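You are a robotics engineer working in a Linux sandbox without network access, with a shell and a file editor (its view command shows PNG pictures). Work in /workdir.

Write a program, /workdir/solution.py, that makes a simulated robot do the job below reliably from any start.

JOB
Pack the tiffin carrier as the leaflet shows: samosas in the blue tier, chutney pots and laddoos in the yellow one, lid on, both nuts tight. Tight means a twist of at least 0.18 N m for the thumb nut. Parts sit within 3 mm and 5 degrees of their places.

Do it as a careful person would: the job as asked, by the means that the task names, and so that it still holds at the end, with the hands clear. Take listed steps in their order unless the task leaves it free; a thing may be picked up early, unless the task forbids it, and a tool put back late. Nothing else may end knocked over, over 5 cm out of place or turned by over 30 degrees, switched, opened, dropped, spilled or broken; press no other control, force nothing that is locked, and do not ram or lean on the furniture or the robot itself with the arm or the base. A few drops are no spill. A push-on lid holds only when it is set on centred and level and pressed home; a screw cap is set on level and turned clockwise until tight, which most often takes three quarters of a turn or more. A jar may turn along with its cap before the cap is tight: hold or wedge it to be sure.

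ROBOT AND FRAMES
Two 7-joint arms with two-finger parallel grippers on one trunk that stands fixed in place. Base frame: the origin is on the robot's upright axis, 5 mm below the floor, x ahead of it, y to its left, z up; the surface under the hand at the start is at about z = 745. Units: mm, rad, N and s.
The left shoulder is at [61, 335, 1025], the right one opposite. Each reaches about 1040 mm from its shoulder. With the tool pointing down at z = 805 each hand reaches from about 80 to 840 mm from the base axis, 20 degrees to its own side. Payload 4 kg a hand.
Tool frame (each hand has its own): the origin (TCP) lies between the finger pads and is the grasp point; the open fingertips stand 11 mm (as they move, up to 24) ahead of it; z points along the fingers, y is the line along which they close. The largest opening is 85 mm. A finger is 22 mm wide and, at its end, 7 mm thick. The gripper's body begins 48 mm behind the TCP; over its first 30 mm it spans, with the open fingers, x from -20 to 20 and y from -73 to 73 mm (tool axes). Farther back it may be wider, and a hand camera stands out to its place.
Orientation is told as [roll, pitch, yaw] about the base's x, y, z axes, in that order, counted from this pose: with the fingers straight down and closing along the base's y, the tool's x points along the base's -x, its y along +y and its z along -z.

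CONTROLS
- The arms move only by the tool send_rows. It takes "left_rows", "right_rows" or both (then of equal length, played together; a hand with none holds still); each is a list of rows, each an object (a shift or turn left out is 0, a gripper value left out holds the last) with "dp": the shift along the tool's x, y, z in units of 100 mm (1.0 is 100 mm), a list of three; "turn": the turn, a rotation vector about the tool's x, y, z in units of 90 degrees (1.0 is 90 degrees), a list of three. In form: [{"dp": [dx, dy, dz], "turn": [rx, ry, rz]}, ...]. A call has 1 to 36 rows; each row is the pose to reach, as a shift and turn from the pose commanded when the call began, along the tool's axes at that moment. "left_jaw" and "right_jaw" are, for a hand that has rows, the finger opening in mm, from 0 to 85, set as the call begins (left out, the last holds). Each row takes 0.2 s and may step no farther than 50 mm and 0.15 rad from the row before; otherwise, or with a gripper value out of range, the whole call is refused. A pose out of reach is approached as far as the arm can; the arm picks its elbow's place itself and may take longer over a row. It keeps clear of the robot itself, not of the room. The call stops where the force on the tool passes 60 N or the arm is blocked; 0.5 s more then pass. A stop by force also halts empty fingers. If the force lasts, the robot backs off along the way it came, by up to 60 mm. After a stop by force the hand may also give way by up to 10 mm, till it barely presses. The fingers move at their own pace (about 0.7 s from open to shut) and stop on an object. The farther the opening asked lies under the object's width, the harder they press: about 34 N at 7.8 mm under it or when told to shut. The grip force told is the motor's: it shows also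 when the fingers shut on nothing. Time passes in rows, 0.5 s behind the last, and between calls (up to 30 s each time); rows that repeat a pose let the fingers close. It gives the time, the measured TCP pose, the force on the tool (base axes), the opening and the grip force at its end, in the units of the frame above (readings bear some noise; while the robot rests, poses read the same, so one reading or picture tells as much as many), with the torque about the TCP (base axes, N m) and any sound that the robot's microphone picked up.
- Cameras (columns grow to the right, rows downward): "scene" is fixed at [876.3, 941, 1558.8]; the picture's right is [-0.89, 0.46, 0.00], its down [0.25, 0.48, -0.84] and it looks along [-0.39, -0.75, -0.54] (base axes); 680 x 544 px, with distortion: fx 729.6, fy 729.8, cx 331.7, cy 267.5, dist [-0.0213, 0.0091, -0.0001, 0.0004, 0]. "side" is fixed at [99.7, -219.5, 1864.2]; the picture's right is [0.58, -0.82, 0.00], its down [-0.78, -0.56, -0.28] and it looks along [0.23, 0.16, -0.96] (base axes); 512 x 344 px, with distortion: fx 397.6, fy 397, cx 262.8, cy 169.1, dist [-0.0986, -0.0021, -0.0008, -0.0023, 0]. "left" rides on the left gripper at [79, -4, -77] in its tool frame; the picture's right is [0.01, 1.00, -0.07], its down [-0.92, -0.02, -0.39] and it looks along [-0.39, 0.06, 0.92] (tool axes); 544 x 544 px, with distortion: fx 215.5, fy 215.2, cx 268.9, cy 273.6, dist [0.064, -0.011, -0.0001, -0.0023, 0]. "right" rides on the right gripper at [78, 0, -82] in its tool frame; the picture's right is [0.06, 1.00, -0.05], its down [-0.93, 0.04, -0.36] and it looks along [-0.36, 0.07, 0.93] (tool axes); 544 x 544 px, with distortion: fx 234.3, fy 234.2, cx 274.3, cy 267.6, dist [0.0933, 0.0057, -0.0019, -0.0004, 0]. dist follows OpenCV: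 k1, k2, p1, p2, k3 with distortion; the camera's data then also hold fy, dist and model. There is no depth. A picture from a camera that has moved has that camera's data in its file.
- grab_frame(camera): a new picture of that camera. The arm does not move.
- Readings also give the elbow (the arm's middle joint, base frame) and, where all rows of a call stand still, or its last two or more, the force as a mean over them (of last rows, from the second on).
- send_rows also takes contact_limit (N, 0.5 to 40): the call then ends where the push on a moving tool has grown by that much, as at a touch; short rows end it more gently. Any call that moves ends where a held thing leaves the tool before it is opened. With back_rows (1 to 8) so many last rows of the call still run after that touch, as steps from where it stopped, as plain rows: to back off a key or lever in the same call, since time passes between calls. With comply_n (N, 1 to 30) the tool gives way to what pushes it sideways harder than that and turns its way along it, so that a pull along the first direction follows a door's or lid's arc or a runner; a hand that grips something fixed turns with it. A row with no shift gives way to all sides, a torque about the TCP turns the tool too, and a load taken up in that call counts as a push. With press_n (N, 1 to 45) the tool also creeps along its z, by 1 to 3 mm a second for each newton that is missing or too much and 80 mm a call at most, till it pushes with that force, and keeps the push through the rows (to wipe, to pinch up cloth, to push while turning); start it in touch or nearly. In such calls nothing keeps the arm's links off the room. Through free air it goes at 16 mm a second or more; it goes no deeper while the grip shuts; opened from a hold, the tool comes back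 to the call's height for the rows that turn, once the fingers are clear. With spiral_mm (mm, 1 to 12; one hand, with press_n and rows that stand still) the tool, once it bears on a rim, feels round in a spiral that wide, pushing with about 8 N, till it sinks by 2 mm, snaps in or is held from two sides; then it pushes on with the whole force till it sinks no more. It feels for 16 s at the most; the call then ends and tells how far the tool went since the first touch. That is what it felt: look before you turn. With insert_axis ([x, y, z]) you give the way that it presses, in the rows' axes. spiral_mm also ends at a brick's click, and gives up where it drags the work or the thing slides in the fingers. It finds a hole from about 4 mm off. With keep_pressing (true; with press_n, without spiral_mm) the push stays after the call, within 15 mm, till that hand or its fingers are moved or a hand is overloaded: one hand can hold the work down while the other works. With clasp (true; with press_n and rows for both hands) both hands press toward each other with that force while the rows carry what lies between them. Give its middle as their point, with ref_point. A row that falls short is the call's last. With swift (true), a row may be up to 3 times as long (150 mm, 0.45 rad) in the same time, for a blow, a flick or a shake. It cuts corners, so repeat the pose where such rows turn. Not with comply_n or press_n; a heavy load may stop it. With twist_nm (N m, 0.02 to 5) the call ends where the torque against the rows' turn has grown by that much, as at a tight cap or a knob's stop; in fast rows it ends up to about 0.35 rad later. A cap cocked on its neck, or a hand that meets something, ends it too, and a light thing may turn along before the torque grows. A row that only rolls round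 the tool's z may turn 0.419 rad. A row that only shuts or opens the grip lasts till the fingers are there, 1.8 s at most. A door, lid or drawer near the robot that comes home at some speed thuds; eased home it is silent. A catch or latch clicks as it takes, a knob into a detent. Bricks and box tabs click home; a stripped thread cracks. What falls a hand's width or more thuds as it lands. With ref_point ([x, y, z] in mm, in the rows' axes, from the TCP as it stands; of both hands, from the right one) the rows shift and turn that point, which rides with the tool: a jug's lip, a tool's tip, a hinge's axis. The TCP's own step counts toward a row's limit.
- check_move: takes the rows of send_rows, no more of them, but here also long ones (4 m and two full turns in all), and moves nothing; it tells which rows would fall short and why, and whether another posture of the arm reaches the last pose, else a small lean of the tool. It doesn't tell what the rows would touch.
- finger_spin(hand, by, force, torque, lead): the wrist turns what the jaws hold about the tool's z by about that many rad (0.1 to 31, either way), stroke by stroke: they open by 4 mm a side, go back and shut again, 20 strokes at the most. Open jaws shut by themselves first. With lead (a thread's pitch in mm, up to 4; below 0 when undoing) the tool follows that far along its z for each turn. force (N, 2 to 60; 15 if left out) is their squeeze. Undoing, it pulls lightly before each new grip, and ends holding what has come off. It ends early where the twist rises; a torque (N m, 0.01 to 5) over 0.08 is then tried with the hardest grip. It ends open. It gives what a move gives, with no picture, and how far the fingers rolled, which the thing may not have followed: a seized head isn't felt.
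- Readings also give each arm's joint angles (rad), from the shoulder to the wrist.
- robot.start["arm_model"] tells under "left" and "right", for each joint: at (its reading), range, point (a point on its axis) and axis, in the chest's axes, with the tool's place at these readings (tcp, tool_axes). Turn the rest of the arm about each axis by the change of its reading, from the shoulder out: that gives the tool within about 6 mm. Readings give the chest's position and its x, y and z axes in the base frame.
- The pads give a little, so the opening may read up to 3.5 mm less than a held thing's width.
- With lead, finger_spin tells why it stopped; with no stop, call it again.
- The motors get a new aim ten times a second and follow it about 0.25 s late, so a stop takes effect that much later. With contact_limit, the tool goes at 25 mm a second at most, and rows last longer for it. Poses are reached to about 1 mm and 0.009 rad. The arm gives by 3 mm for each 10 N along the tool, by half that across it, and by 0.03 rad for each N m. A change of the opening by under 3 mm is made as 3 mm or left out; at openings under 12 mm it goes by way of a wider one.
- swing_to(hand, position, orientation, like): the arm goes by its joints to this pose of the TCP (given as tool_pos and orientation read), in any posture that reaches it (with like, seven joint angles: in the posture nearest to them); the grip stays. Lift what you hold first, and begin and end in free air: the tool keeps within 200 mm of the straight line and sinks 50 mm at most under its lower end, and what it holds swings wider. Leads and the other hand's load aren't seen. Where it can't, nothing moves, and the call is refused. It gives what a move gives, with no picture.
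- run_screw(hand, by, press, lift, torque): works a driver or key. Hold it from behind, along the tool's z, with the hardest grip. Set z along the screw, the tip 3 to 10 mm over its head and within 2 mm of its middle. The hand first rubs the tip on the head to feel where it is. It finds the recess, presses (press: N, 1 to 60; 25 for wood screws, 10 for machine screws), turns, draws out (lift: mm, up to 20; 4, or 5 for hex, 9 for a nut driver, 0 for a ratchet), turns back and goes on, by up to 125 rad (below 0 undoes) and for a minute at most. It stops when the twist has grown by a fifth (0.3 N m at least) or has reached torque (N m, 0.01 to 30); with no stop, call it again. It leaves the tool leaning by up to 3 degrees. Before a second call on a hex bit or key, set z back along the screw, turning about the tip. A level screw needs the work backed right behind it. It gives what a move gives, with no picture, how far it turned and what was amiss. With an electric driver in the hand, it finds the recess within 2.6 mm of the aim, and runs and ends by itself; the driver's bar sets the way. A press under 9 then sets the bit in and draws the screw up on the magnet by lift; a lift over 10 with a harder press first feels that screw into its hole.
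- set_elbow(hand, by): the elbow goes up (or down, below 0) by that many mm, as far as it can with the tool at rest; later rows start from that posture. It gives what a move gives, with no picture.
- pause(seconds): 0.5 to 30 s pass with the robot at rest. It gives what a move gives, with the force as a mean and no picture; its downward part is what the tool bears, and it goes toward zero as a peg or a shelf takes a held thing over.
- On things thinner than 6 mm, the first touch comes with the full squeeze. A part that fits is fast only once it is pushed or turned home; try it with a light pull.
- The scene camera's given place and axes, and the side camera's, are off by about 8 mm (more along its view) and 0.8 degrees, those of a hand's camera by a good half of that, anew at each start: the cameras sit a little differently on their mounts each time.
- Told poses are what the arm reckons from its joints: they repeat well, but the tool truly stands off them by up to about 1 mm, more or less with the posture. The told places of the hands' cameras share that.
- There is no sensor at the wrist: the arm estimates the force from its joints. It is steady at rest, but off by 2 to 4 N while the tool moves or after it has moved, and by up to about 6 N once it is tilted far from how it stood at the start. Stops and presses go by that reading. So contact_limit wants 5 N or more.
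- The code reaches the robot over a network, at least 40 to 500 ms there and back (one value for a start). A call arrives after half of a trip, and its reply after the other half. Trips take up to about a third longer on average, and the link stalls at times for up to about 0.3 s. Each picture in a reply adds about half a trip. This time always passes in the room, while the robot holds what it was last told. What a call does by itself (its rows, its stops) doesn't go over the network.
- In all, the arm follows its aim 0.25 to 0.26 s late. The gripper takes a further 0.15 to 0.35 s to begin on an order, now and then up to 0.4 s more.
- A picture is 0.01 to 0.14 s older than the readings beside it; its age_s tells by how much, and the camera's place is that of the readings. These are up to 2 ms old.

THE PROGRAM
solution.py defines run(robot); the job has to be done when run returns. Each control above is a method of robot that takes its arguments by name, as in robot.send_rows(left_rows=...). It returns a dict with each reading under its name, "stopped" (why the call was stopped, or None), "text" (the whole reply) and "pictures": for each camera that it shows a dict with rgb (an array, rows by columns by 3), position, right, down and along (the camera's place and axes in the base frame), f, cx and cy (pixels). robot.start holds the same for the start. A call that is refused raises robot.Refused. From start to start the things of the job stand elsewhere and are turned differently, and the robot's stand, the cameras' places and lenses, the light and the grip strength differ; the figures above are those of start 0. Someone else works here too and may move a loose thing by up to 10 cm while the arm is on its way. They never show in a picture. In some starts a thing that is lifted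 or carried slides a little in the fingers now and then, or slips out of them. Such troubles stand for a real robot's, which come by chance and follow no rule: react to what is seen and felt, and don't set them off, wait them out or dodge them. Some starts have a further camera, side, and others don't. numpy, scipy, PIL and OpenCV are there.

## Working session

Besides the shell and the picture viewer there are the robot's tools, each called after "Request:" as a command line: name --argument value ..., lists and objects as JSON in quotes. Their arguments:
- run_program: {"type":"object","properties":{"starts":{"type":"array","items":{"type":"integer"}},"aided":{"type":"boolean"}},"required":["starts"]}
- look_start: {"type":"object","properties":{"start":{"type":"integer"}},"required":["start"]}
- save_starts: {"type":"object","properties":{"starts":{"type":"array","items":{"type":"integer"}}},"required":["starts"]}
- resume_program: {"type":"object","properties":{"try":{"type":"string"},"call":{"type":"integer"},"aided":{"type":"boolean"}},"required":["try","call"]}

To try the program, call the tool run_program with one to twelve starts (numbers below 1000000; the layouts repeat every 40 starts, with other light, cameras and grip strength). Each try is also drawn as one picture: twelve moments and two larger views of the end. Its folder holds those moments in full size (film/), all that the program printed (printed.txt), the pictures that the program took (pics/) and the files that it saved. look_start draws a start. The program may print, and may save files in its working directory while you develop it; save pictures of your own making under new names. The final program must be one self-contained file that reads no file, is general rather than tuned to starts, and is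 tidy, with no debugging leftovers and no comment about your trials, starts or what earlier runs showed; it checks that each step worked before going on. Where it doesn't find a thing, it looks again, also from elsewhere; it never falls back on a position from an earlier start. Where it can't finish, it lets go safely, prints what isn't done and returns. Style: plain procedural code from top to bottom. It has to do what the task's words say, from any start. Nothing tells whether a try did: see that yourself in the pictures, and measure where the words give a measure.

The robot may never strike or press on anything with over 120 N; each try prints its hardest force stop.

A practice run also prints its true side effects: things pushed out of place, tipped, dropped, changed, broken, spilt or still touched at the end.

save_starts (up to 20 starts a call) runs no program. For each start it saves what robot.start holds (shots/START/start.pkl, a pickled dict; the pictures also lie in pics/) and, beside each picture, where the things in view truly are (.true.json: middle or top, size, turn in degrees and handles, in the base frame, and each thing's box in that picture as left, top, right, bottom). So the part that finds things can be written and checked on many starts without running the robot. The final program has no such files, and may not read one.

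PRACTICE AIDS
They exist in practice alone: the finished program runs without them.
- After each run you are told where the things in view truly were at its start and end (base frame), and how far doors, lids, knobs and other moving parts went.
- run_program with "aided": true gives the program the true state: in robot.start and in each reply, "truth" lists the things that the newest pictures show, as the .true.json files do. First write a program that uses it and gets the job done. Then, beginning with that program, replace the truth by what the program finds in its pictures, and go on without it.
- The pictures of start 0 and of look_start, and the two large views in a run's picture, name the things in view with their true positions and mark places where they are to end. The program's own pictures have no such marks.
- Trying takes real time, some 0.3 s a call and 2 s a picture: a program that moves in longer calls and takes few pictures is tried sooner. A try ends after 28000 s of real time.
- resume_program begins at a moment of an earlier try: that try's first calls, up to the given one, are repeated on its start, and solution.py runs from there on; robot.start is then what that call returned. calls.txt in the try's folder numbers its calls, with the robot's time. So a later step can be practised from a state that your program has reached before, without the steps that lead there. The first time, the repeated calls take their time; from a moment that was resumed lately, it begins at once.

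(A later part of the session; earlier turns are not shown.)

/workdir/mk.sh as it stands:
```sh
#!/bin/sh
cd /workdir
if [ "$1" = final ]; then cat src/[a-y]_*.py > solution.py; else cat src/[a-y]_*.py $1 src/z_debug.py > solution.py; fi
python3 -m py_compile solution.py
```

```bash
cd /workdir && sed -n 1,214p src/d_motion.py; cat src/e_plan.py
```

```text
# ---------------------------------------------------------------- moving the arms

PARK = {hand: np.array([450.0, 360.0 * SIDE[hand], 1030.0]) for hand in HANDS}
MOST_BEND = 1.88


def measured(hand):
    turn = Rotation.from_euler("xyz", state.reading[hand + "_orientation"]).as_matrix()
    return np.array(state.reading[hand + "_tool_pos"], float), turn @ FINGERS_DOWN


def opening(hand):
    return state.reading[hand + "_grip_width"]


def squeeze(hand):
    return state.reading[hand + "_finger_force"]


def cruise_height():
    """The TCP height at which the hand, and anything in it, passes over the rods and the lid's handle."""
    return state.board + 36 + 132 * state.scale


def arm_line(hand, p, R):
    """The line from the shoulder to the wrist, with the tool in this pose."""
    return p - HAND_LENGTH * R[:, 2] - SHOULDER[hand]


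def arm_slopes(hand, p, R):
    """How steeply the upper arm and the forearm rise, with the elbow up and the tool in this pose."""
    arm = arm_line(hand, p, R)
    length = norm(arm)
    cosines = [(length ** 2 + a ** 2 - b ** 2) / (2 * length * a) for a, b in permutations((UPPER_ARM, FOREARM))]
    return np.arcsin(arm[2] / length) + np.arccos(np.clip(cosines, -1, 1)) * [1, -1]


def wrist_bend(hand, p, R):
    """The angle between the forearm and the tool in this pose; infinite where the wrist can't be."""
    arm = arm_line(hand, p, R)
    if not 248 < norm(arm) < 720 or norm(arm[:2]) < 170 or norm((SHOULDER[hand] + arm)[:2]) < 120:
        return np.inf
    slope = arm_slopes(hand, p, R)[1]
    forearm = heading(bearing(arm)) * np.cos(slope) + UP * np.sin(slope)
    return np.arccos(np.clip(forearm @ R[:, 2], -1, 1))


def winding(hand, p, R, near=2.95):
    """How far the last joint is wound from its one end, 0 to 2 pi, with the tool in this pose."""
    turn = SIDE[hand] * (yaw_and_lean(R)[0] - bearing(arm_line(hand, p, R)))
    return near + wrap(turn - near)


def wound(hand, p, amount):
    """The axes of the upright tool at p with this winding."""
    return tool_axes(bearing(p - SHOULDER[hand]) + SIDE[hand] * amount)


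def reachable(hand, p, R):
    """Whether the arm takes this pose within its joints' ranges and clear of the other, parked hand."""
    room = min(apart(q, PARK[OTHER[hand]]) for q in (p, p - HAND_LENGTH * R[:, 2]))
    least_bend = 0.0 if R[2, 2] < -0.995 else 0.45
    return least_bend <= wrist_bend(hand, p, R) < MOST_BEND and room > 200 and 0.2 < winding(hand, p, R) < 5.65


def pulled_in(hand, p, R):
    """This pose, shifted level towards the middle of the arm's reach as far as the arm needs it."""
    outward = arm_line(hand, p, R) * [1, 1, 0]
    points = np.linspace(p, p + outward * (450 / norm(outward) - 1), 40)
    return next((q for q in points if wrist_bend(hand, q, R) < MOST_BEND), p), R


def play(paths, jaw=None, **options):
    """Sends each of these hands through its poses, a row for each, in one call. Gives the reason if it was stopped."""
    for hand, poses in paths.items():
        p0, R0 = state.aim[hand]
        options[hand + "_rows"] = [{"dp": ((p - p0) @ R0 / 100).tolist(),
                                    "turn": (rotation_vector(R0.T @ R) / (np.pi / 2)).tolist()} for p, R in poses]
        if jaw is not None:
            options[hand + "_jaw"] = float(np.clip(jaw, 0, 85))
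    state.reading = state.robot.send_rows(**options)
    for hand, poses in paths.items():
        state.aim[hand] = measured(hand) if state.reading["stopped"] else poses[-1]
    return state.reading["stopped"]


def send(hand, poses, jaw=None, **options):
    """Sends the tool through any number of poses. Gives the reason if it was stopped."""
    poses = [pose for start, end in zip([state.aim[hand]] + poses, poses) for pose in line(start, end, 49)]
    for first in range(0, len(poses), 36):
        if play({hand: poses[first:first + 36]}, jaw, **options):
            break
    return state.reading["stopped"]


def line(start, end, step):
    """The poses along a straight move."""
    (p0, R0), (p1, R1) = start, end
    turn = rotation_vector(R1 @ R0.T)
    count = int(max(1, np.ceil(norm(p1 - p0) / step), np.ceil(norm(turn) / 0.145)))
    return [(p0 + (p1 - p0) * k / count, rotation(turn * k / count) @ R0) for k in range(1, count + 1)]


def move(hand, p, R=None, step=30, jaw=None, **options):
    """Moves straight, by step mm a row. Gives the reason if it was stopped."""
    R = state.aim[hand][1] if R is None else R
    return send(hand, line(state.aim[hand], (p, R), step) + [(p, R)], jaw, **options)


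def move_by(hand, shift, step=30, **options):
    return move(hand, state.aim[hand][0] + shift, step=step, **options)


def set_jaw(hand, jaw):
    aim = state.aim[hand]
    if send(hand, [aim] * 5, jaw):
        send(hand, [aim] * 3)


def travel(hand, p, R, jaw=None):
    """Goes up, across above everything, and down to a pose. Tells whether it got there."""
    if OTHER[hand] not in state.resting:
        park(OTHER[hand])
    state.resting.discard(hand)
    return cross(hand, p, R, jaw)


def wrist_turn(hand, p, R):
    """The turn about the vertical that takes the tool to a pose without passing the last joint's ends."""
    p0, R0 = state.aim[hand]
    now = winding(hand, p0, R0, np.pi - state.reading[hand + "_joint angles"][6])
    rough = SIDE[hand] * (winding(hand, p, R) - now)
    return rough + wrap(yaw_and_lean(R)[0] - yaw_and_lean(R0)[0] - rough)


def elbow_sag(hand):
    """How far the elbow has to come back up, if it has swung to the side where the walls are."""
    arm = arm_line(hand, *state.aim[hand])
    axis, elbow = arm / norm(arm), state.reading[hand + "_elbow"] - SHOULDER[hand]
    spoke = elbow - axis * (elbow @ axis)
    if abs(spoke @ heading(bearing(arm) + np.pi / 2)) < 125:
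        return 0.0
    return float(np.sqrt(norm(spoke) ** 2 - 70 ** 2) * norm(axis[:2]) - spoke[2])


def glide(hand, poses, jaw):
    """Sends the tool through free air, and sets the elbow right where the tool is high above the work.

    The elbow swings aside as the upper arm gets steep and as the wrist turns, so such moves go in stages.
    """
    high = cruise_height() - 1
    while poses:
        p0, R0 = state.aim[hand]
        if elbow_sag(hand) and p0[2] > high:
            state.reading = state.robot.set_elbow(hand=hand, by=elbow_sag(hand))
        steepest = max(arm_slopes(hand, p0, R0)[0] + 0.06, 1.3)
        ends = [arm_slopes(hand, p, R)[0] > steepest or R[:, 0] @ R0[:, 0] < 0
                or (p[2] > high >= p0[2] and elbow_sag(hand) > 0) for p, R in poses[:-3]]
        count = ends.index(True) + 1 if any(ends) else len(poses)
        if send(hand, poses[:count], jaw):
            break
        poses = poses[count:]
    return state.reading["stopped"]


def cross(hand, p, R, jaw=None):
    """Like travel, but leaves the other hand where it is."""
    wrist_flipped = state.reading[hand + "_joint angles"][5] < 0
    if wrist_flipped and state.held is None:
        unwind(hand)
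    p0, R0 = state.aim[hand]
    (yaw0, lean0), (_, lean1) = yaw_and_lean(R0), yaw_and_lean(R)
    turn = wrist_turn(hand, p, R)
    a, b = (np.r_[q[:2], max(q[2], cruise_height())] for q in (p0, p))
    step = 35 if state.held else 48
    count = int(max(1, np.ceil(norm(b - a) / step), np.ceil((abs(turn) + norm(lean1 - lean0)) / 0.14)))
    poses = line((p0, R0), (a, R0), 30) + [(a, R0)] if a[2] > p0[2] + 1 else []
    poses += [pulled_in(hand, a + (b - a) * s, tool_axes(yaw0 + turn * s, lean0 + (lean1 - lean0) * s))
              for s in np.arange(1, count + 1) / count]
    if b[2] > p[2] + 1:
        poses += [(b, R)] + line((b, R), (p, R), 25)
    stopped = glide(hand, poses + [(p, R)], jaw)
    if not stopped and not arrived(hand, p, R):
        stopped = send(hand, [(p, R)] * 3)
    if arrived(hand, p, R):
        return True
    state.aim[hand] = measured(hand)
    if not stopped:
        unwind(hand)
    return False


def arrived(hand, p, R):
    p1, R1 = measured(hand)
    return norm(p1 - p) < 6 and norm(rotation_vector(R1 @ R.T)) < 0.05


def unwind(hand):
    """Brings an arm that is wound up or flipped over back to its plain posture, with the elbow up."""
    p, R = state.aim[hand]
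    move(hand, *pulled_in(hand, np.r_[p[:2], max(p[2], cruise_height() + 60)], R))
    for amount in sorted((1.0, 3.0, 5.0), key=lambda a: abs(a - winding(hand, p, R))):
        try:
            state.reading = state.robot.swing_to(hand=hand, position=PARK[hand].tolist(),
                                                 orientation=[0, 0, wrap(SIDE[hand] * amount)],
                                                 like=[0, 0.25, 0, 1.65, 0, 1.25, np.pi - amount])
            break
        except state.robot.Refused:
            continue
    state.aim[hand] = measured(hand)




# ---------------------------------------------------------------- choosing grips and places

# For each grip: the width between the fingers, the play added to take hold and the play added to let go.
GRIP = {"samosa": (44.2, 13, 3), "laddoo": (35.1, 14, 4), "pot": (40.9, 13, 4), "nut": (24.7, 13, 10),
        "cross": (25.5, 10, 9), "wall": (3.8, 16, 12), "lid": (12.8, 22, 14), "frame": (5.8, 26, 18)}


def in_carrier(thing):
    return thing.kind in DELICATE and bool(state.stack) and apart(thing.p, state.stack[0].p) < TIER_INSIDE


def grips(thing):
    """The ways to take a thing: the tool's pose, the jaw's openings and how much each way is disliked."""
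    kind, axes = thing.kind, thing.R
    pitches = [(0, a, 0) for a in (0, -0.2, 0.2, -0.4, 0.4)]
    if kind in TIERS:
        diagonals = np.radians([135, 45] if kind == "blue" else [135])
        spots = [("cross", (0, 0, TIER_FLOOR), a, -2.4, pitches[:1], 0) for a in diagonals]
        spots += [("wall", 73.5 * heading(a) + 31 * UP, a, 9, pitches, 60)
                  for a in np.radians([50, 90, 130, -50, -90, -130])]
    elif kind == "lid":
        leans = [(a, b, 0) for a in (0, -0.15, 0.15, -0.3, 0.3) for _, b, _ in pitches]
        spots = [(kind, (0, 0, 32.3), 0, 12, leans, 0)]
    elif kind == "frame":
        spots = [(kind, (side * ROD_SPAN, 0, 68), 0, 17, pitches, 0) for side in (-1, 1)]
    elif kind == "samosa":
        spots = [(kind, 5.6 * heading(a) + 10.4 * UP, a, 3.9, pitches, 0) for a in np.radians([0, 120, 240])]
    else:
        height, depth = {"pot": (28, 10), "laddoo": (13.6, 5), "nut": (7, 3.8)}[kind]
        lean = lean_of(thing.R[:, 2])
        axes = rotation(lean)
        steps = range(12) if np.sin(norm(lean)) <= 0.6 else (0, -0.8, 0.8) if kind == "nut" else (0,)
        ways = bearing(lean) + np.array(steps) * np.pi / 12
        if norm(lean) > 0.1:
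            pitches = [(0, side * norm(lean) + a, 0) for side in (-1, 1) for a in np.linspace(-0.9, 0.9, 13)]
        if norm(lean) > 0.7:
            height, depth = SHAPES[kind].height / 2, 5
        spots = [(kind, height * UP, a, depth, pitches, 0) for a in ways]
    options = []
    for name, point, closing, depth, leans, dislike in spots:
        width, to_take, to_release = GRIP[name]
        to_take = 7 if in_carrier(thing) else to_take
        width *= 1 if name == "cross" else state.scale
        for flip in (-1, 1):
            for lean in leans:
                R = axes @ tool_axes(closing + flip * np.pi / 2, lean)
                slant = norm(lean_of(-R[:, 2]))
                if slant < 1.0:
                    p = at(thing, point) + R[:, 2] * (depth - (kind == "nut") * 8 * slant - fingertip(width))
                    options.append(SimpleNamespace(name=name, p=p, R=R, width=width, take=width + to_take,
                                                   release=width + to_release, cost=dislike + 60 * slant))
    return options


def clearance(p, R, shut, jaw, points):
    """How near the gripper and its camera get to any of these points, coming along the tool's axis and closing."""
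    x, y, z = ((points - p) @ R).T
    y, tip, inner, half = np.abs(y), fingertip(shut), shut / 2, jaw / 2
    pieces = [(-11, 11, inner, half + 7, tip), (-11, 11, inner, half + 10, tip - 19),
              (-14, 14, inner, half + 16, tip - 32), (-20, 20, inner, half + 32, tip - 42),
              (-20, 20, 0, 74, -48), (-46, 46, 0, 50, -76), (20, 108, 0, 30, -62)]
    gaps = [np.max([x0 - x, x - x1, y0 - y, y - y1, z - end], 0) for x0, x1, y0, y1, end in pieces]
    return np.min(gaps, initial=50)


def drop_height(p, R, grip, points):
    """From how high food has to be let go for the fingers to stay clear of the dividers and the other food."""
    heights = np.arange(0.5, 14, 0.5)
    return next((h for h in heights if clearance(p + h * UP, R, grip.width, grip.release, points) > 1.2), np.inf)


def height_of_hand(p, R, jaw):
    """The height of the lowest corner of the fingers, or of the gripper and its camera less a margin."""
    corners = [box((-11, 11), (-jaw / 2 - 7, jaw / 2 + 7), (fingertip(jaw),)), box((-60, 120), (-45, 45), (-55,))]
    return (p + np.vstack(corners) @ R.T)[:, 2].min()


def obstacles(thing, centre):
    """Points on the other things round a place."""
    near = [t for t in state.things if t is not thing and apart(t.p, centre) < 240]
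    return np.vstack([np.zeros((0, 3))] + [at(t, SHAPES[t.kind].surface) for t in near])


def crowding(p, R, grip, points, floor):
    """A cost for a tight spot, and for the camera's standing towards the leaflet; infinite where the hand touches."""
    gap = clearance(p, R, grip.width, grip.take, points)
    if gap < 0.5 or height_of_hand(p, R, grip.width) < floor + 0.5:
        return np.inf
    rear = max(q[0] - 0.55 * (q[2] - state.board) for q in (p + R @ [108, 0, -62], p - 150 * R[:, 2] + [50, 0, 0]))
    return 200 / gap * (gap < 20) + 2 * max(0, rear - state.back)


def make_place(anchor, local, yaw=None, closing=None):
    """A place for a thing, in an anchor's axes: its turn there, or for round things the way the jaws should close."""
    return SimpleNamespace(anchor=anchor, local=np.array(local, float), yaw=yaw, closing=closing)


def spot_on_board(p, yaw=None):
    return make_place(make_thing("board", (p[0], p[1], state.board), np.eye(3)), (0, 0, 0), yaw)


def turns_into(thing, grip, place):
    """The rotations that take a gripped thing into a place. One on its side is tipped till it falls upright."""
    lean = lean_of(thing.R[:, 2] if tilt(thing) < 2.5 else -grip.R[:, 2])
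    enough = 1.0 if thing.kind == "nut" and tilt(thing) < 2.5 else 1.25
    upright = rotation(-heading(bearing(lean)) * min(tilt(thing), enough))
    base = bearing(place.anchor.R[:, 0])
    if place.yaw is not None:
        angles = base + place.yaw - bearing(upright @ thing.R[:, 0]) + np.arange(0, 6.2, SHAPES[thing.kind].period)
    elif place.closing is not None:
        angles = base + place.closing - bearing(upright @ grip.R[:, 1]) + np.array([0, np.pi])
    else:
        angles = np.arange(8) * np.pi / 4
    return [spin(a) @ upright for a in angles]


def within_reach(hand, p, R):
    return reachable(hand, p, R) and reachable(hand, np.r_[(p - 50 * R[:, 2])[:2], cruise_height()], R)


def variety(amount):
    """A random cost that grows with each setback, so that other ways get their turn."""
    return state.random.uniform(0, 1 + amount * state.setbacks)


def plan(thing, places):
    """The best hand, grip and turn for taking a thing to one of these places, or None."""
    points, floor = obstacles(thing, thing.p), lowest(thing)
    picks = []
    for grip in grips(thing):
        hands = [hand for hand in HANDS if within_reach(hand, grip.p, grip.R)]
        cost = grip.cost + crowding(grip.p, grip.R, grip, points, floor) if hands else np.inf
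        picks += [(cost + apart(grip.p, SHOULDER[hand]) / 40 + 6 * (hand in state.resting) + variety(25), hand, grip)
                  for hand in hands]
    surroundings = [obstacles(thing, at(place.anchor, place.local)) for place in places]
    best = SimpleNamespace(cost=np.inf, pick_cost=np.inf)
    for pick_cost, hand, grip in sorted(picks, key=lambda pick: pick[0]):
        if pick_cost >= best.cost - 2 or pick_cost > best.pick_cost + 15:
            break
        for number, (place, points) in enumerate(zip(places, surroundings)):
            packing = place.anchor.kind != "board"
            for turn in turns_into(thing, grip, place):
                R = turn @ grip.R
                p = at(place.anchor, place.local + SHAPES[thing.kind].waist * UP) + turn @ (grip.p - middle(thing))
                if (packing and thing.kind in SMALL and R[2, 2] > -0.999) or not within_reach(hand, p, R):
                    continue
                if packing:
                    cost = 4 * (R[:, 0] @ (p - place.anchor.p) > 10) + 4 * drop_height(p, R, grip, points)
                    cost += 5 * (apart(p, SHOULDER[OTHER[hand]]) < 670)
                else:
                    cost = number + crowding(p, R, grip, points, state.board - 1)
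                cost += pick_cost + 0.5 * abs(winding(hand, p, R) - winding(hand, grip.p, grip.R))
                if cost < best.cost:
                    best = SimpleNamespace(cost=cost, pick_cost=pick_cost, hand=hand, grip=grip, place=place, R=R)
    return best if best.cost < np.inf else None


def plan_nudge(thing, place):
    """The best hand and high, light grip for sliding food that lies a little off into its place, or None."""
    goal = at(place.anchor, place.local)
    if thing.kind == "samosa":
        turn = spin(wrap(bearing(place.anchor.R[:, 0]) + place.yaw - bearing(thing.R[:, 0]), SHAPES["samosa"].period))
        width, offset, ways = 38.6, 5.1, bearing(thing.R[:, 0]) + np.radians([0, 120, 240])
    else:
        turn = np.eye(3)
        width, offset, ways = 35.0, 0.0, bearing(goal - place.anchor.p) + np.radians([90, 80, 100])
    points = obstacles(thing, goal)
    width *= state.scale
    options = []
    for way in ways:
        reach = state.scale * (offset * heading(way) + 15 * UP) + fingertip(width) * UP
        p = np.r_[thing.p[:2], goal[2]] + reach
        for hand, R in ((hand, tool_axes(way + flip * np.pi / 2)) for hand in HANDS for flip in (-1, 1)):
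            ends = [(p, R), (goal + turn @ reach, turn @ R)]
            gap = min(clearance(*end, width, width + 6, points) for end in ends)
            if gap > -1.5 and all(within_reach(hand, *end) for end in ends):
                cost = -10 * min(gap, 1.5) + 6 * (hand in state.resting) + variety(5)
                options.append(SimpleNamespace(cost=cost, hand=hand, width=width, p=p, R=R, goal=ends[1]))
    return min(options, key=lambda option: option.cost, default=None)


def plan_push(thing, place):
    """The best hand and line for the shut fingers to push fallen food in its tier towards its place, or None."""
    points, own = obstacles(thing, thing.p), at(thing, SHAPES[thing.kind].surface)
    shift = (at(place.anchor, place.local) - middle(thing)) * [1, 1, 0]
    centre = np.r_[middle(thing)[:2], at(place.anchor, DIVIDER_TOP * UP)[2] + fingertip(0)]
    options = []
    for swerve, lift, quarter in product((0, -0.4, 0.4, -0.8, 0.8, -1.1, 1.1), (3, 7, 11), range(4)):
        way = heading(bearing(shift) + swerve)
        R = tool_axes(bearing(way) + quarter * np.pi / 2)
        starts = [centre + lift * UP - back * way for back in range(50, 10, -1)]
        p = next((p - 3 * way for p in starts if clearance(p, R, 0, 0, own) < 0), None)
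        stroke = (3 + max(norm(shift) * np.cos(swerve), 3)) * way
        if p is not None and clearance(p, R, 0, 0, points) > 1 and clearance(p + stroke, R, 0, 0, points) > 0:
            cost = 20 * abs(swerve) + lift + 8 * (quarter % 2 == 0) + variety(5)
            options += [SimpleNamespace(cost=cost + 6 * (hand in state.resting), hand=hand, p=p, R=R, shift=stroke)
                        for hand in HANDS if within_reach(hand, p, R)]
    return min(options, key=lambda option: option.cost, default=None)


def board_grid(margin):
    """Points that lie this far inside the area spanned by the things that stood level on the board."""
    hull = cv2.convexHull(np.array(state.footings, np.float32))
    x, y, width, depth = cv2.boundingRect(hull)
    return np.array([(a, b, state.board) for a in range(x, x + width, 8) for b in range(y, y + depth, 8)
                     if cv2.pointPolygonTest(hull, (float(a), float(b)), True) > margin]).reshape(-1, 3)


def distance_to(thing, points):
    """How far points are from a thing's footprint, ears included."""
    distance = apart(points, thing.p) - state.scale * (28 if thing.kind == "samosa" else SHAPES[thing.kind].radius)
    if thing.kind in LARGE:
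        for side in (-1, 1):
            distance = np.minimum(distance, apart(points, at(thing, (side * ROD_SPAN, 0, 0))) - 12)
    return distance


def stretch(points):
    """The distance from the farther shoulder."""
    return np.maximum(*(apart(points, SHOULDER[hand]) for hand in HANDS))


def free_spots(thing, reserved=(), avoid=(), hands=HANDS):
    """The best free spots on the board where one of these hands reaches a thing, and both hands if that can be."""
    grid = board_grid(14)
    radius = state.scale * (98 if thing.kind in LARGE else 28)
    others = [t for t in state.things if t is not thing] + list(reserved)
    room = np.min([distance_to(t, grid) - 12 * (t.kind == "frame") for t in others], 0) - radius
    nearest = np.min([apart(grid, SHOULDER[hand]) for hand in hands], 0)
    cost = -np.minimum(room, 30) + 0.3 * np.maximum(stretch(grid) - 660, 0) + apart(grid, thing.p) / 50
    spots = []
    for i in np.argsort(cost):
        usable = room[i] > 3 and 270 < nearest[i] < 680
        if usable and len(spots) < 8 and all(apart(grid[i], p) > 35 for p in [*spots, *avoid]):
            spots.append(grid[i])
    return [spot_on_board(p) for p in spots]
```

```bash
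cd /workdir && ./mk.sh final && python3 lint.py; wc -l solution.py; grep -nE "open\(|pickle|truth|import |print\(|debug|dbg" solution.py; awk 'length>120' solution.py | wc -l; cp solution.py old/c11/final1.py; tail -12 solution.py
```

```text
undefined run error
2046 solution.py
7:from itertools import permutations, product
8:from types import SimpleNamespace
10:import cv2
11:import numpy as np
12:from scipy.spatial.transform import Rotation
2044:            print("The work was broken off:", repr(error))
2046:    print("Not done: " + "; ".join(to_do) if to_do else "The tiffin carrier is packed and both nuts are tight.")
0
    state.random = np.random.default_rng(0)


def run(robot):
    start_afresh(robot)
    for task in (do_job, clear_hands):
        try:
            task()
        except (robot.Refused, ValueError, LookupError, StopIteration, cv2.error) as error:
            print("The work was broken off:", repr(error))
    to_do = [LEAFLET[kind] for kind in open_steps()] + ["both nuts tight"] * (not state.tight)
    print("Not done: " + "; ".join(to_do) if to_do else "The tiffin carrier is packed and both nuts are tight.")
```

Request:
run_program --starts '[30,31,32,33,34,35,36,37,38,39]'

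```text
start 30: the program ran to its end; ended at 1296 s after 800 calls; force stops 0; side effects: none; picture: runs/064_start30/film.png
truly, at the start (base frame, mm): tiffin frame middle [545.0, -65.0, 810.0], turned -103.0 degrees; blue tier middle [454.0, -366.0, 777.0], turned 16.0 degrees; yellow tier middle [640.0, -339.0, 777.0], turned -55.0 degrees; samosa middle [399.0, 17.0, 768.0], turned 31.0 degrees; samosa middle [466.0, 245.0, 768.0], turned -146.0 degrees; samosa middle [397.0, -154.0, 768.0], turned -148.0 degrees; samosa middle [399.0, -226.0, 768.0], turned 170.0 degrees; chutney pot middle [387.0, 121.0, 773.0], turned 150.0 degrees; laddoo middle [467.0, 94.0, 773.0], turned 89.0 degrees; chutney pot middle [401.0, 218.0, 773.0], turned 48.0 degrees; laddoo middle [477.0, 316.0, 765.0], turned -118.0 degrees; tiffin lid middle [576.0, 175.0, 777.0], turned 70.0 degrees; thumb nut middle [473.0, 175.0, 765.0], turned 18.0 degrees; thumb nut middle [340.0, -112.0, 765.0], turned -53.0 degrees; grey pastry board middle [510.0, -95.0, 754.0], turned -86.0 degrees; tiffin carrier leaflet middle [856.0, -102.0, 875.0], turned -93.0 degrees
truly, at the end (base frame, mm): tiffin frame middle [544.0, -60.0, 810.0], turned -104.0 degrees; blue tier middle [544.0, -59.0, 784.0], turned 76.0 degrees; yellow tier middle [545.0, -60.0, 823.0], turned -104.0 degrees; samosa middle [567.0, -91.0, 779.0], turned -30.0 degrees; samosa middle [574.0, -34.0, 779.0], turned 60.0 degrees; samosa middle [521.0, -27.0, 779.0], turned 150.0 degrees; samosa middle [504.0, -82.0, 779.0], turned 121.0 degrees; chutney pot middle [523.0, -22.0, 823.0], turned 148.0 degrees; laddoo middle [508.0, -80.0, 823.0], turned 86.0 degrees; chutney pot middle [566.0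, -96.0, 823.0], turned -3.0 degrees; laddoo middle [582.0, -38.0, 823.0], turned -143.0 degrees; tiffin lid middle [544.0, -59.0, 862.0], turned 76.0 degrees; thumb nut middle [565.0, 22.0, 855.0], turned -163.0 degrees; thumb nut middle [523.0, -141.0, 855.0], turned 88.0 degrees; grey pastry board middle [510.0, -95.0, 754.0], turned -86.0 degrees
The tiffin carrier is packed and both nuts are tight.

start 31: the program ran to its end; ended at 1310 s after 814 calls; force stops 0; side effects: none; picture: runs/064_start31/film.png
truly, at the start (base frame, mm): tiffin frame middle [457.0, -28.0, 795.0], turned -87.0 degrees; blue tier middle [331.0, -315.0, 762.0], turned 104.0 degrees; yellow tier middle [506.0, 261.0, 762.0], turned 26.0 degrees; samosa middle [313.0, 140.0, 752.0], turned 98.0 degrees; samosa middle [336.0, 23.0, 752.0], turned 151.0 degrees; samosa middle [365.0, -111.0, 752.0], turned 175.0 degrees; samosa middle [550.0, -180.0, 752.0], turned -110.0 degrees; chutney pot middle [296.0, 295.0, 757.0], turned 59.0 degrees; laddoo middle [336.0, 333.0, 757.0], turned -93.0 degrees; chutney pot middle [282.0, -65.0, 757.0], turned -175.0 degrees; laddoo middle [363.0, 251.0, 757.0], turned 112.0 degrees; tiffin lid middle [553.0, -364.0, 761.0], turned 107.0 degrees; thumb nut middle [374.0, 137.0, 749.0], turned 99.0 degrees; thumb nut middle [586.0, 46.0, 749.0], turned -112.0 degrees; grey pastry board middle [427.0, -23.0, 738.0], turned -89.0 degrees; tiffin carrier leaflet middle [760.0, 3.0, 859.0], turned -94.0 degrees
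truly, at the end (base frame, mm): tiffin frame middle [457.0, -24.0, 795.0], turned -88.0 degrees; blue tier middle [457.0, -25.0, 769.0], turned 92.0 degrees; yellow tier middle [457.0, -25.0, 809.0], turned 92.0 degrees; samosa middle [422.0, 7.0, 763.0], turned 49.0 degrees; samosa middle [479.0, 7.0, 763.0], turned 77.0 degrees; samosa middle [492.0, -60.0, 763.0], turned -135.0 degrees; samosa middle [435.0, -59.0, 763.0], turned -102.0 degrees; chutney pot middle [489.0, -54.0, 808.0], turned 59.0 degrees; laddoo middle [427.0, -56.0, 808.0], turned -130.0 degrees; chutney pot middle [425.0, 5.0, 808.0], turned -179.0 degrees; laddoo middle [487.0, 6.0, 808.0], turned 105.0 degrees; tiffin lid middle [457.0, -25.0, 848.0], turned 92.0 degrees; thumb nut middle [454.0, 62.0, 842.0], turned -174.0 degrees; thumb nut middle [460.0, -111.0, 842.0], turned -47.0 degrees; grey pastry board middle [427.0, -22.0, 738.0], turned -89.0 degrees
The tiffin carrier is packed and both nuts are tight.

start 32: the program ran to its end; ended at 1345 s after 816 calls; force stops 0; side effects: none; picture: runs/064_start32/film.png
truly, at the start (base frame, mm): tiffin frame middle [559.0, -31.0, 807.0], turned -77.0 degrees; blue tier middle [666.0, -381.0, 774.0], turned -141.0 degrees; yellow tier middle [666.0, 290.0, 774.0], turned -135.0 degrees; samosa middle [605.0, 159.0, 764.0], turned -126.0 degrees; samosa middle [461.0, 66.0, 764.0], turned -132.0 degrees; samosa middle [360.0, 24.0, 764.0], turned -140.0 degrees; samosa middle [363.0, -142.0, 764.0], turned 45.0 degrees; chutney pot middle [476.0, 222.0, 769.0], turned 139.0 degrees; laddoo middle [451.0, -116.0, 769.0], turned -119.0 degrees; chutney pot middle [451.0, 338.0, 769.0], turned -71.0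 degrees; laddoo middle [403.0, 175.0, 769.0], turned -137.0 degrees; tiffin lid middle [412.0, -332.0, 773.0], turned -118.0 degrees; thumb nut middle [591.0, -171.0, 761.0], turned -23.0 degrees; thumb nut middle [659.0, -81.0, 761.0], turned -57.0 degrees; grey pastry board middle [525.0, -37.0, 750.0], turned -90.0 degrees; tiffin carrier leaflet middle [824.0, -29.0, 883.0], turned -90.0 degrees
truly, at the end (base frame, mm): tiffin frame middle [559.0, -31.0, 807.0], turned -79.0 degrees; blue tier middle [559.0, -30.0, 781.0], turned -79.0 degrees; yellow tier middle [559.0, -31.0, 822.0], turned -79.0 degrees; samosa middle [533.0, -70.0, 776.0], turned 144.0 degrees; samosa middle [525.0, -12.0, 776.0], turned 179.0 degrees; samosa middle [595.0, -48.0, 776.0], turned -3.0 degrees; chutney pot middle [523.0, -7.0, 821.0], turned 121.0 degrees; laddoo middle [583.0, 6.0, 821.0], turned -108.0 degrees; chutney pot middle [597.0, -55.0, 821.0], turned -110.0 degrees; laddoo middle [534.0, -67.0, 821.0], turned -170.0 degrees; tiffin lid middle [558.0, -30.0, 862.0], turned -79.0 degrees; thumb nut middle [542.0, 55.0, 855.0], turned 61.0 degrees; thumb nut middle [576.0, -117.0, 855.0], turned 51.0 degrees; grey pastry board middle [525.0, -37.0, 750.0], turned -90.0 degrees
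The tiffin carrier is packed and both nuts are tight.

start 33: the program ran to its end; ended at 1369 s after 850 calls; force stops 0; side effects: none; picture: runs/064_start33/film.png
truly, at the start (base frame, mm): tiffin frame middle [527.0, -98.0, 794.0], turned -89.0 degrees; blue tier middle [550.0, -443.0, 762.0], turned 15.0 degrees; yellow tier middle [590.0, 115.0, 762.0], turned 1.0 degrees; samosa middle [443.0, 19.0, 752.0], turned -120.0 degrees; samosa middle [327.0, -48.0, 752.0], turned 30.0 degrees; samosa middle [401.0, -129.0, 752.0], turned -101.0 degrees; samosa middle [631.0, -295.0, 748.0], turned -84.0 degrees; chutney pot middle [411.0, -41.0, 758.0], turned -52.0 degrees; laddoo middle [357.0, 121.0, 757.0], turned 86.0 degrees; chutney pot middle [484.0, 238.0, 758.0], turned 90.0 degrees; laddoo middle [403.0, 257.0, 757.0], turned -18.0 degrees; tiffin lid middle [350.0, -362.0, 761.0], turned 97.0 degrees; thumb nut middle [533.0, -254.0, 749.0], turned -121.0 degrees; thumb nut middle [628.0, -180.0, 749.0], turned -135.0 degrees; grey pastry board middle [472.0, -114.0, 739.0], turned -97.0 degrees; tiffin carrier leaflet middle [828.0, -193.0, 865.0], turned -89.0 degrees
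truly, at the end (base frame, mm): tiffin frame middle [525.0, -96.0, 794.0], turned -87.0 degrees; blue tier middle [525.0, -95.0, 769.0], turned 93.0 degrees; yellow tier middle [524.0, -96.0, 808.0], turned -87.0 degrees; samosa middle [554.0, -71.0, 764.0], turned -162.0 degrees; samosa middle [504.0, -127.0, 764.0], turned -104.0 degrees; samosa middle [555.0, -117.0, 764.0], turned -10.0 degrees; samosa middle [494.0, -73.0, 764.0], turned 169.0 degrees; chutney pot middle [556.0, -125.0, 807.0], turned -67.0 degrees; laddoo middle [496.0, -127.0, 807.0], turned 74.0 degrees; chutney pot middle [492.0, -67.0, 807.0], turned 45.0 degrees; laddoo middle [552.0, -65.0, 807.0], turned -47.0 degrees; tiffin lid middle [524.0, -96.0, 846.0], turned 93.0 degrees; thumb nut middle [521.0, -12.0, 840.0], turned -22.0 degrees; thumb nut middle [529.0, -180.0, 840.0], turned -59.0 degrees; grey pastry board middle [472.0, -113.0, 739.0], turned -97.0 degrees
The tiffin carrier is packed and both nuts are tight.

start 34: the program ran to its end; ended at 1433 s after 944 calls; force stops 0; side effects: none; picture: runs/064_start34/film.png
truly, at the start (base frame, mm): tiffin frame middle [702.0, -118.0, 794.0], turned 150.0 degrees; blue tier middle [557.0, -377.0, 761.0], turned 60.0 degrees; yellow tier middle [784.0, -416.0, 761.0], turned 68.0 degrees; samosa middle [521.0, 72.0, 751.0], turned -120.0 degrees; samosa middle [581.0, -42.0, 751.0], turned -12.0 degrees; samosa middle [530.0, -137.0, 751.0], turned 164.0 degrees; samosa middle [745.0, -258.0, 751.0], turned 153.0 degrees; chutney pot middle [507.0, -33.0, 757.0], turned -62.0 degrees; laddoo middle [555.0, 246.0, 756.0], turned 162.0 degrees; chutney pot middle [620.0, 284.0, 754.0], turned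 -76.0 degrees; laddoo middle [514.0, 148.0, 756.0], turned 98.0 degrees; tiffin lid middle [747.0, 148.0, 760.0], turned 137.0 degrees; thumb nut middle [685.0, -9.0, 748.0], turned -134.0 degrees; thumb nut middle [682.0, -247.0, 748.0], turned -150.0 degrees; grey pastry board middle [650.0, -121.0, 737.0], turned -92.0 degrees
truly, at the end (base frame, mm): tiffin frame middle [587.0, -25.0, 794.0], turned 91.0 degrees; blue tier middle [587.0, -24.0, 769.0], turned 90.0 degrees; yellow tier middle [587.0, -25.0, 809.0], turned -89.0 degrees; samosa middle [556.0, -49.0, 763.0], turned 16.0 degrees; samosa middle [611.0, -55.0, 763.0], turned 104.0 degrees; samosa middle [618.0, 0.0, 763.0], turned -164.0 degrees; samosa middle [553.0, 11.0, 763.0], turned 44.0 degrees; chutney pot middle [555.0, 6.0, 808.0], turned -155.0 degrees; laddoo middle [617.0, 7.0, 808.0], turned 105.0 degrees; chutney pot middle [619.0, -56.0, 808.0], turned 137.0 degrees; laddoo middle [556.0, -56.0, 808.0], turned 95.0 degrees; tiffin lid middle [587.0, -25.0, 848.0], turned 90.0 degrees; thumb nut middle [685.0, -9.0, 748.0], turned -134.0 degrees; thumb nut middle [588.0, -112.0, 847.0], turned -151.0 degrees; grey pastry board middle [650.0, -121.0, 737.0], turned -92.0 degrees
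Not done: the nuts on their rods; both nuts tight

start 35: the program ran to its end; ended at 613 s after 393 calls; force stops 0; side effects: none; picture: runs/064_start35/film.png
truly, at the start (base frame, mm): tiffin frame middle [637.0, -149.0, 804.0], turned -90.0 degrees; blue tier middle [519.0, -424.0, 770.0], turned 22.0 degrees; yellow tier middle [710.0, -438.0, 770.0], turned 94.0 degrees; samosa middle [464.0, 12.0, 760.0], turned -130.0 degrees; samosa middle [497.0, -102.0, 760.0], turned -165.0 degrees; samosa middle [492.0, -253.0, 760.0], turned -108.0 degrees; samosa middle [784.0, -135.0, 754.0], turned -111.0 degrees; chutney pot middle [440.0, 212.0, 766.0], turned -10.0 degrees; laddoo middle [566.0, 22.0, 766.0], turned 109.0 degrees; chutney pot middle [537.0, 213.0, 766.0], turned -136.0 degrees; laddoo middle [471.0, 121.0, 766.0], turned -110.0 degrees; tiffin lid middle [647.0, 107.0, 770.0], turned 123.0 degrees; thumb nut middle [781.0, -232.0, 751.0], turned 103.0 degrees; thumb nut middle [575.0, -281.0, 757.0], turned 135.0 degrees; grey pastry board middle [599.0, -155.0, 746.0], turned -86.0 degrees
truly, at the end (base frame, mm): tiffin frame middle [526.0, -100.0, 804.0], turned -90.0 degrees; blue tier middle [526.0, -99.0, 778.0], turned 90.0 degrees; yellow tier middle [710.0, -438.0, 770.0], turned 94.0 degrees; samosa middle [560.0, -136.0, 772.0], turned -137.0 degrees; samosa middle [502.0, -133.0, 772.0], turned -104.0 degrees; samosa middle [502.0, -68.0, 772.0], turned -77.0 degrees; samosa middle [784.0, -135.0, 754.0], turned -111.0 degrees; chutney pot middle [440.0, 212.0, 766.0], turned -10.0 degrees; laddoo middle [566.0, 22.0, 766.0], turned 109.0 degrees; chutney pot middle [537.0, 213.0, 766.0],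 turned -136.0 degrees; laddoo middle [470.0, 121.0, 766.0], turned -110.0 degrees; tiffin lid middle [647.0, 107.0, 770.0], turned 123.0 degrees; thumb nut middle [781.0, -232.0, 751.0], turned 103.0 degrees; thumb nut middle [575.0, -281.0, 757.0], turned 135.0 degrees; grey pastry board middle [599.0, -155.0, 746.0], turned -86.0 degrees
Not done: the samosas in the blue tier; the yellow tier on the blue one; the chutney pots in the yellow tier; the laddoos in the yellow tier; the lid on; the nuts on their rods; both nuts tight

start 36: the program ran to its end; ended at 1590 s after 873 calls; force stops 0; side effects: none; picture: runs/064_start36/film.png
truly, at the start (base frame, mm): tiffin frame middle [710.0, -57.0, 812.0], turned -74.0 degrees; blue tier middle [761.0, -353.0, 778.0], turned -70.0 degrees; yellow tier middle [581.0, -364.0, 778.0], turned -90.0 degrees; samosa middle [500.0, 87.0, 768.0], turned 136.0 degrees; samosa middle [541.0, -25.0, 768.0], turned 39.0 degrees; samosa middle [533.0, -96.0, 768.0], turned 159.0 degrees; samosa middle [548.0, -211.0, 768.0], turned -114.0 degrees; chutney pot middle [545.0, 318.0, 771.0], turned -160.0 degrees; laddoo middle [470.0, 351.0, 766.0], turned 43.0 degrees; chutney pot middle [559.0, 189.0, 773.0], turned -107.0 degrees; laddoo middle [542.0, 241.0, 773.0], turned -33.0 degrees; tiffin lid middle [723.0, 190.0, 777.0], turned -45.0 degrees; thumb nut middle [612.0, 115.0, 764.0], turned -131.0 degrees; thumb nut middle [854.0, -93.0, 757.0], turned -52.0 degrees; grey pastry board middle [652.0, -70.0, 753.0], turned -85.0 degrees
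truly, at the end (base frame, mm): tiffin frame middle [607.0, 3.0, 812.0], turned -74.0 degrees; blue tier middle [607.0, 4.0, 785.0], turned -74.0 degrees; yellow tier middle [607.0, 4.0, 826.0], turned -74.0 degrees; samosa middle [622.0, 41.0, 779.0], turned 93.0 degrees; samosa middle [583.0, -38.0, 779.0], turned 153.0 degrees; samosa middle [564.0, 30.0, 779.0], turned 61.0 degrees; chutney pot middle [647.0, -18.0, 826.0], turned -128.0 degrees; laddoo middle [586.0, -36.0, 825.0], turned 149.0 degrees; chutney pot middle [568.0, 25.0, 826.0], turned 122.0 degrees; laddoo middle [630.0, 43.0, 825.0], turned -23.0 degrees; tiffin lid middle [607.0, 3.0, 867.0], turned -74.0 degrees; thumb nut middle [583.0, 89.0, 860.0], turned -123.0 degrees; thumb nut middle [632.0, -82.0, 860.0], turned -138.0 degrees; grey pastry board middle [652.0, -70.0, 753.0], turned -85.0 degrees
The tiffin carrier is packed and both nuts are tight.

start 37: the program ran to its end; ended at 1628 s after 879 calls; force stops 0; side effects: none; picture: runs/064_start37/film.png
truly, at the start (base frame, mm): tiffin frame middle [636.0, -85.0, 801.0], turned -180.0 degrees; blue tier middle [658.0, 262.0, 767.0], turned -15.0 degrees; yellow tier middle [594.0, -395.0, 767.0], turned 172.0 degrees; samosa middle [468.0, 236.0, 757.0], turned 37.0 degrees; samosa middle [550.0, 115.0, 757.0], turned 102.0 degrees; samosa middle [511.0, -106.0, 757.0], turned 2.0 degrees; samosa middle [580.0, -255.0, 757.0], turned 12.0 degrees; chutney pot middle [497.0, 143.0, 763.0], turned 132.0 degrees; laddoo middle [768.0, 95.0, 762.0], turned -94.0 degrees; chutney pot middle [676.0, 65.0, 763.0], turned 173.0 degrees; laddoo middle [574.0, 36.0, 762.0], turned -176.0 degrees; tiffin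 lid middle [770.0, -341.0, 767.0], turned 120.0 degrees; thumb nut middle [779.0, 44.0, 754.0], turned -46.0 degrees; thumb nut middle [734.0, -187.0, 754.0], turned 8.0 degrees; grey pastry board middle [639.0, -82.0, 743.0], turned -83.0 degrees
truly, at the end (base frame, mm): tiffin frame middle [590.0, -18.0, 801.0], turned 119.0 degrees; blue tier middle [591.0, -18.0, 775.0], turned -61.0 degrees; yellow tier middle [590.0, -18.0, 816.0], turned -61.0 degrees; samosa middle [606.0, 19.0, 769.0], turned -134.0 degrees; samosa middle [554.0, -1.0, 769.0], turned -45.0 degrees; samosa middle [638.0, -31.0, 769.0], turned -104.0 degrees; samosa middle [575.0, -56.0, 769.0], turned 46.0 degrees; chutney pot middle [634.0, -31.0, 816.0], turned 123.0 degrees; laddoo middle [577.0, -62.0, 815.0], turned -167.0 degrees; chutney pot middle [546.0, -6.0, 816.0], turned 113.0 degrees; laddoo middle [603.0, 25.0, 815.0], turned 149.0 degrees; tiffin lid middle [590.0, -18.0, 857.0], turned 119.0 degrees; thumb nut middle [546.0, 60.0, 850.0], turned -57.0 degrees; thumb nut middle [633.0, -96.0, 850.0], turned -112.0 degrees; grey pastry board middle [638.0, -81.0, 743.0], turned -83.0 degrees
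The tiffin carrier is packed and both nuts are tight.

start 38: the program ran to its end; ended at 1203 s after 805 calls; force stops 0; side effects: none; picture: runs/064_start38/film.png
truly, at the start (base frame, mm): tiffin frame middle [454.0, -13.0, 808.0], turned -72.0 degrees; blue tier middle [521.0, -374.0, 775.0], turned -152.0 degrees; yellow tier middle [325.0, -307.0, 775.0], turned -46.0 degrees; samosa middle [303.0, 112.0, 766.0], turned -5.0 degrees; samosa middle [289.0, 40.0, 766.0], turned 69.0 degrees; samosa middle [340.0, -40.0, 766.0], turned -61.0 degrees; samosa middle [282.0, -91.0, 766.0], turned -160.0 degrees; chutney pot middle [321.0, 169.0, 771.0], turned -62.0 degrees; laddoo middle [281.0, 321.0, 770.0], turned -45.0 degrees; chutney pot middle [286.0, 250.0, 771.0], turned -167.0 degrees; laddoo middle [353.0, 313.0, 770.0], turned -6.0 degrees; tiffin lid middle [524.0, 279.0, 775.0], turned 180.0 degrees; thumb nut middle [577.0, 82.0, 762.0], turned 103.0 degrees; thumb nut middle [382.0, -174.0, 762.0], turned -159.0 degrees; grey pastry board middle [411.0, -28.0, 751.0], turned -90.0 degrees; tiffin carrier leaflet middle [749.0, 8.0, 871.0], turned -89.0 degrees
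truly, at the end (base frame, mm): tiffin frame middle [452.0, -11.0, 808.0], turned -71.0 degrees; blue tier middle [451.0, -11.0, 783.0], turned -72.0 degrees; yellow tier middle [452.0, -11.0, 822.0], turned -72.0 degrees; samosa middle [472.0, 21.0, 777.0], turned -149.0 degrees; samosa middle [419.0, 12.0, 777.0], turned -56.0 degrees; samosa middle [494.0, -33.0, 777.0], turned -116.0 degrees; samosa middle [431.0, -54.0, 777.0], turned 152.0 degrees; chutney pot middle [491.0, -32.0, 822.0], turned -93.0 degrees; tiffin lid middle [452.0, -12.0, 862.0], turned 109.0 degrees; thumb nut middle [480.0, -93.0, 855.0], turned 39.0 degrees; thumb nut middle [424.0, 71.0, 855.0], turned 111.0 degrees; grey pastry board middle [411.0, -28.0, 751.0], turned -90.0 degrees
The tiffin carrier is packed and both nuts are tight.

start 39: the program ran to its end; ended at 2032 s after 1401 calls; force stops 0; side effects: none; picture: runs/064_start39/film.png
truly, at the start (base frame, mm): tiffin frame middle [579.0, -104.0, 803.0], turned -94.0 degrees; blue tier middle [395.0, -359.0, 768.0], turned -9.0 degrees; yellow tier middle [593.0, -420.0, 768.0], turned 2.0 degrees; samosa middle [406.0, 24.0, 758.0], turned 11.0 degrees; samosa middle [401.0, -73.0, 758.0], turned -115.0 degrees; samosa middle [610.0, 90.0, 758.0], turned -82.0 degrees; samosa middle [408.0, -150.0, 758.0], turned 150.0 degrees; chutney pot middle [463.0, -104.0, 764.0], turned -17.0 degrees; laddoo middle [554.0, 252.0, 763.0], turned 60.0 degrees; chutney pot middle [416.0, 155.0, 764.0], turned -15.0 degrees; laddoo middle [485.0, 297.0, 763.0], turned -8.0 degrees; tiffin lid middle [674.0, 261.0, 768.0], turned 56.0 degrees; thumb nut middle [447.0, 81.0, 755.0], turned -127.0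 degrees; thumb nut middle [691.0, -104.0, 755.0], turned 38.0 degrees; grey pastry board middle [532.0, -73.0, 744.0], turned -97.0 degrees; tiffin carrier leaflet middle [874.0, -145.0, 877.0], turned -98.0 degrees
truly, at the end (base frame, mm): tiffin frame middle [562.0, -61.0, 803.0], turned -90.0 degrees; blue tier middle [563.0, -60.0, 776.0], turned 89.0 degrees; yellow tier middle [562.0, -61.0, 817.0], turned 89.0 degrees; samosa middle [530.0, -84.0, 770.0], turned 14.0 degrees; samosa middle [596.0, -35.0, 770.0], turned -166.0 degrees; samosa middle [595.0, -86.0, 770.0], turned -15.0 degrees; samosa middle [527.0, -22.0, 770.0], turned 45.0 degrees; chutney pot middle [594.0, -94.0, 817.0], turned 96.0 degrees; laddoo middle [531.0, -92.0, 817.0], turned 82.0 degrees; chutney pot middle [530.0, -28.0, 817.0], turned 7.0 degrees; laddoo middle [595.0, -30.0, 817.0], turned -63.0 degrees; tiffin lid middle [562.0, -61.0, 858.0], turned 89.0 degrees; thumb nut middle [563.0, 29.0, 851.0], turned 76.0 degrees; thumb nut middle [562.0, -151.0, 851.0], turned -53.0 degrees; grey pastry board middle [532.0, -73.0, 744.0], turned -97.0 degrees
The tiffin carrier is packed and both nuts are tight.
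```

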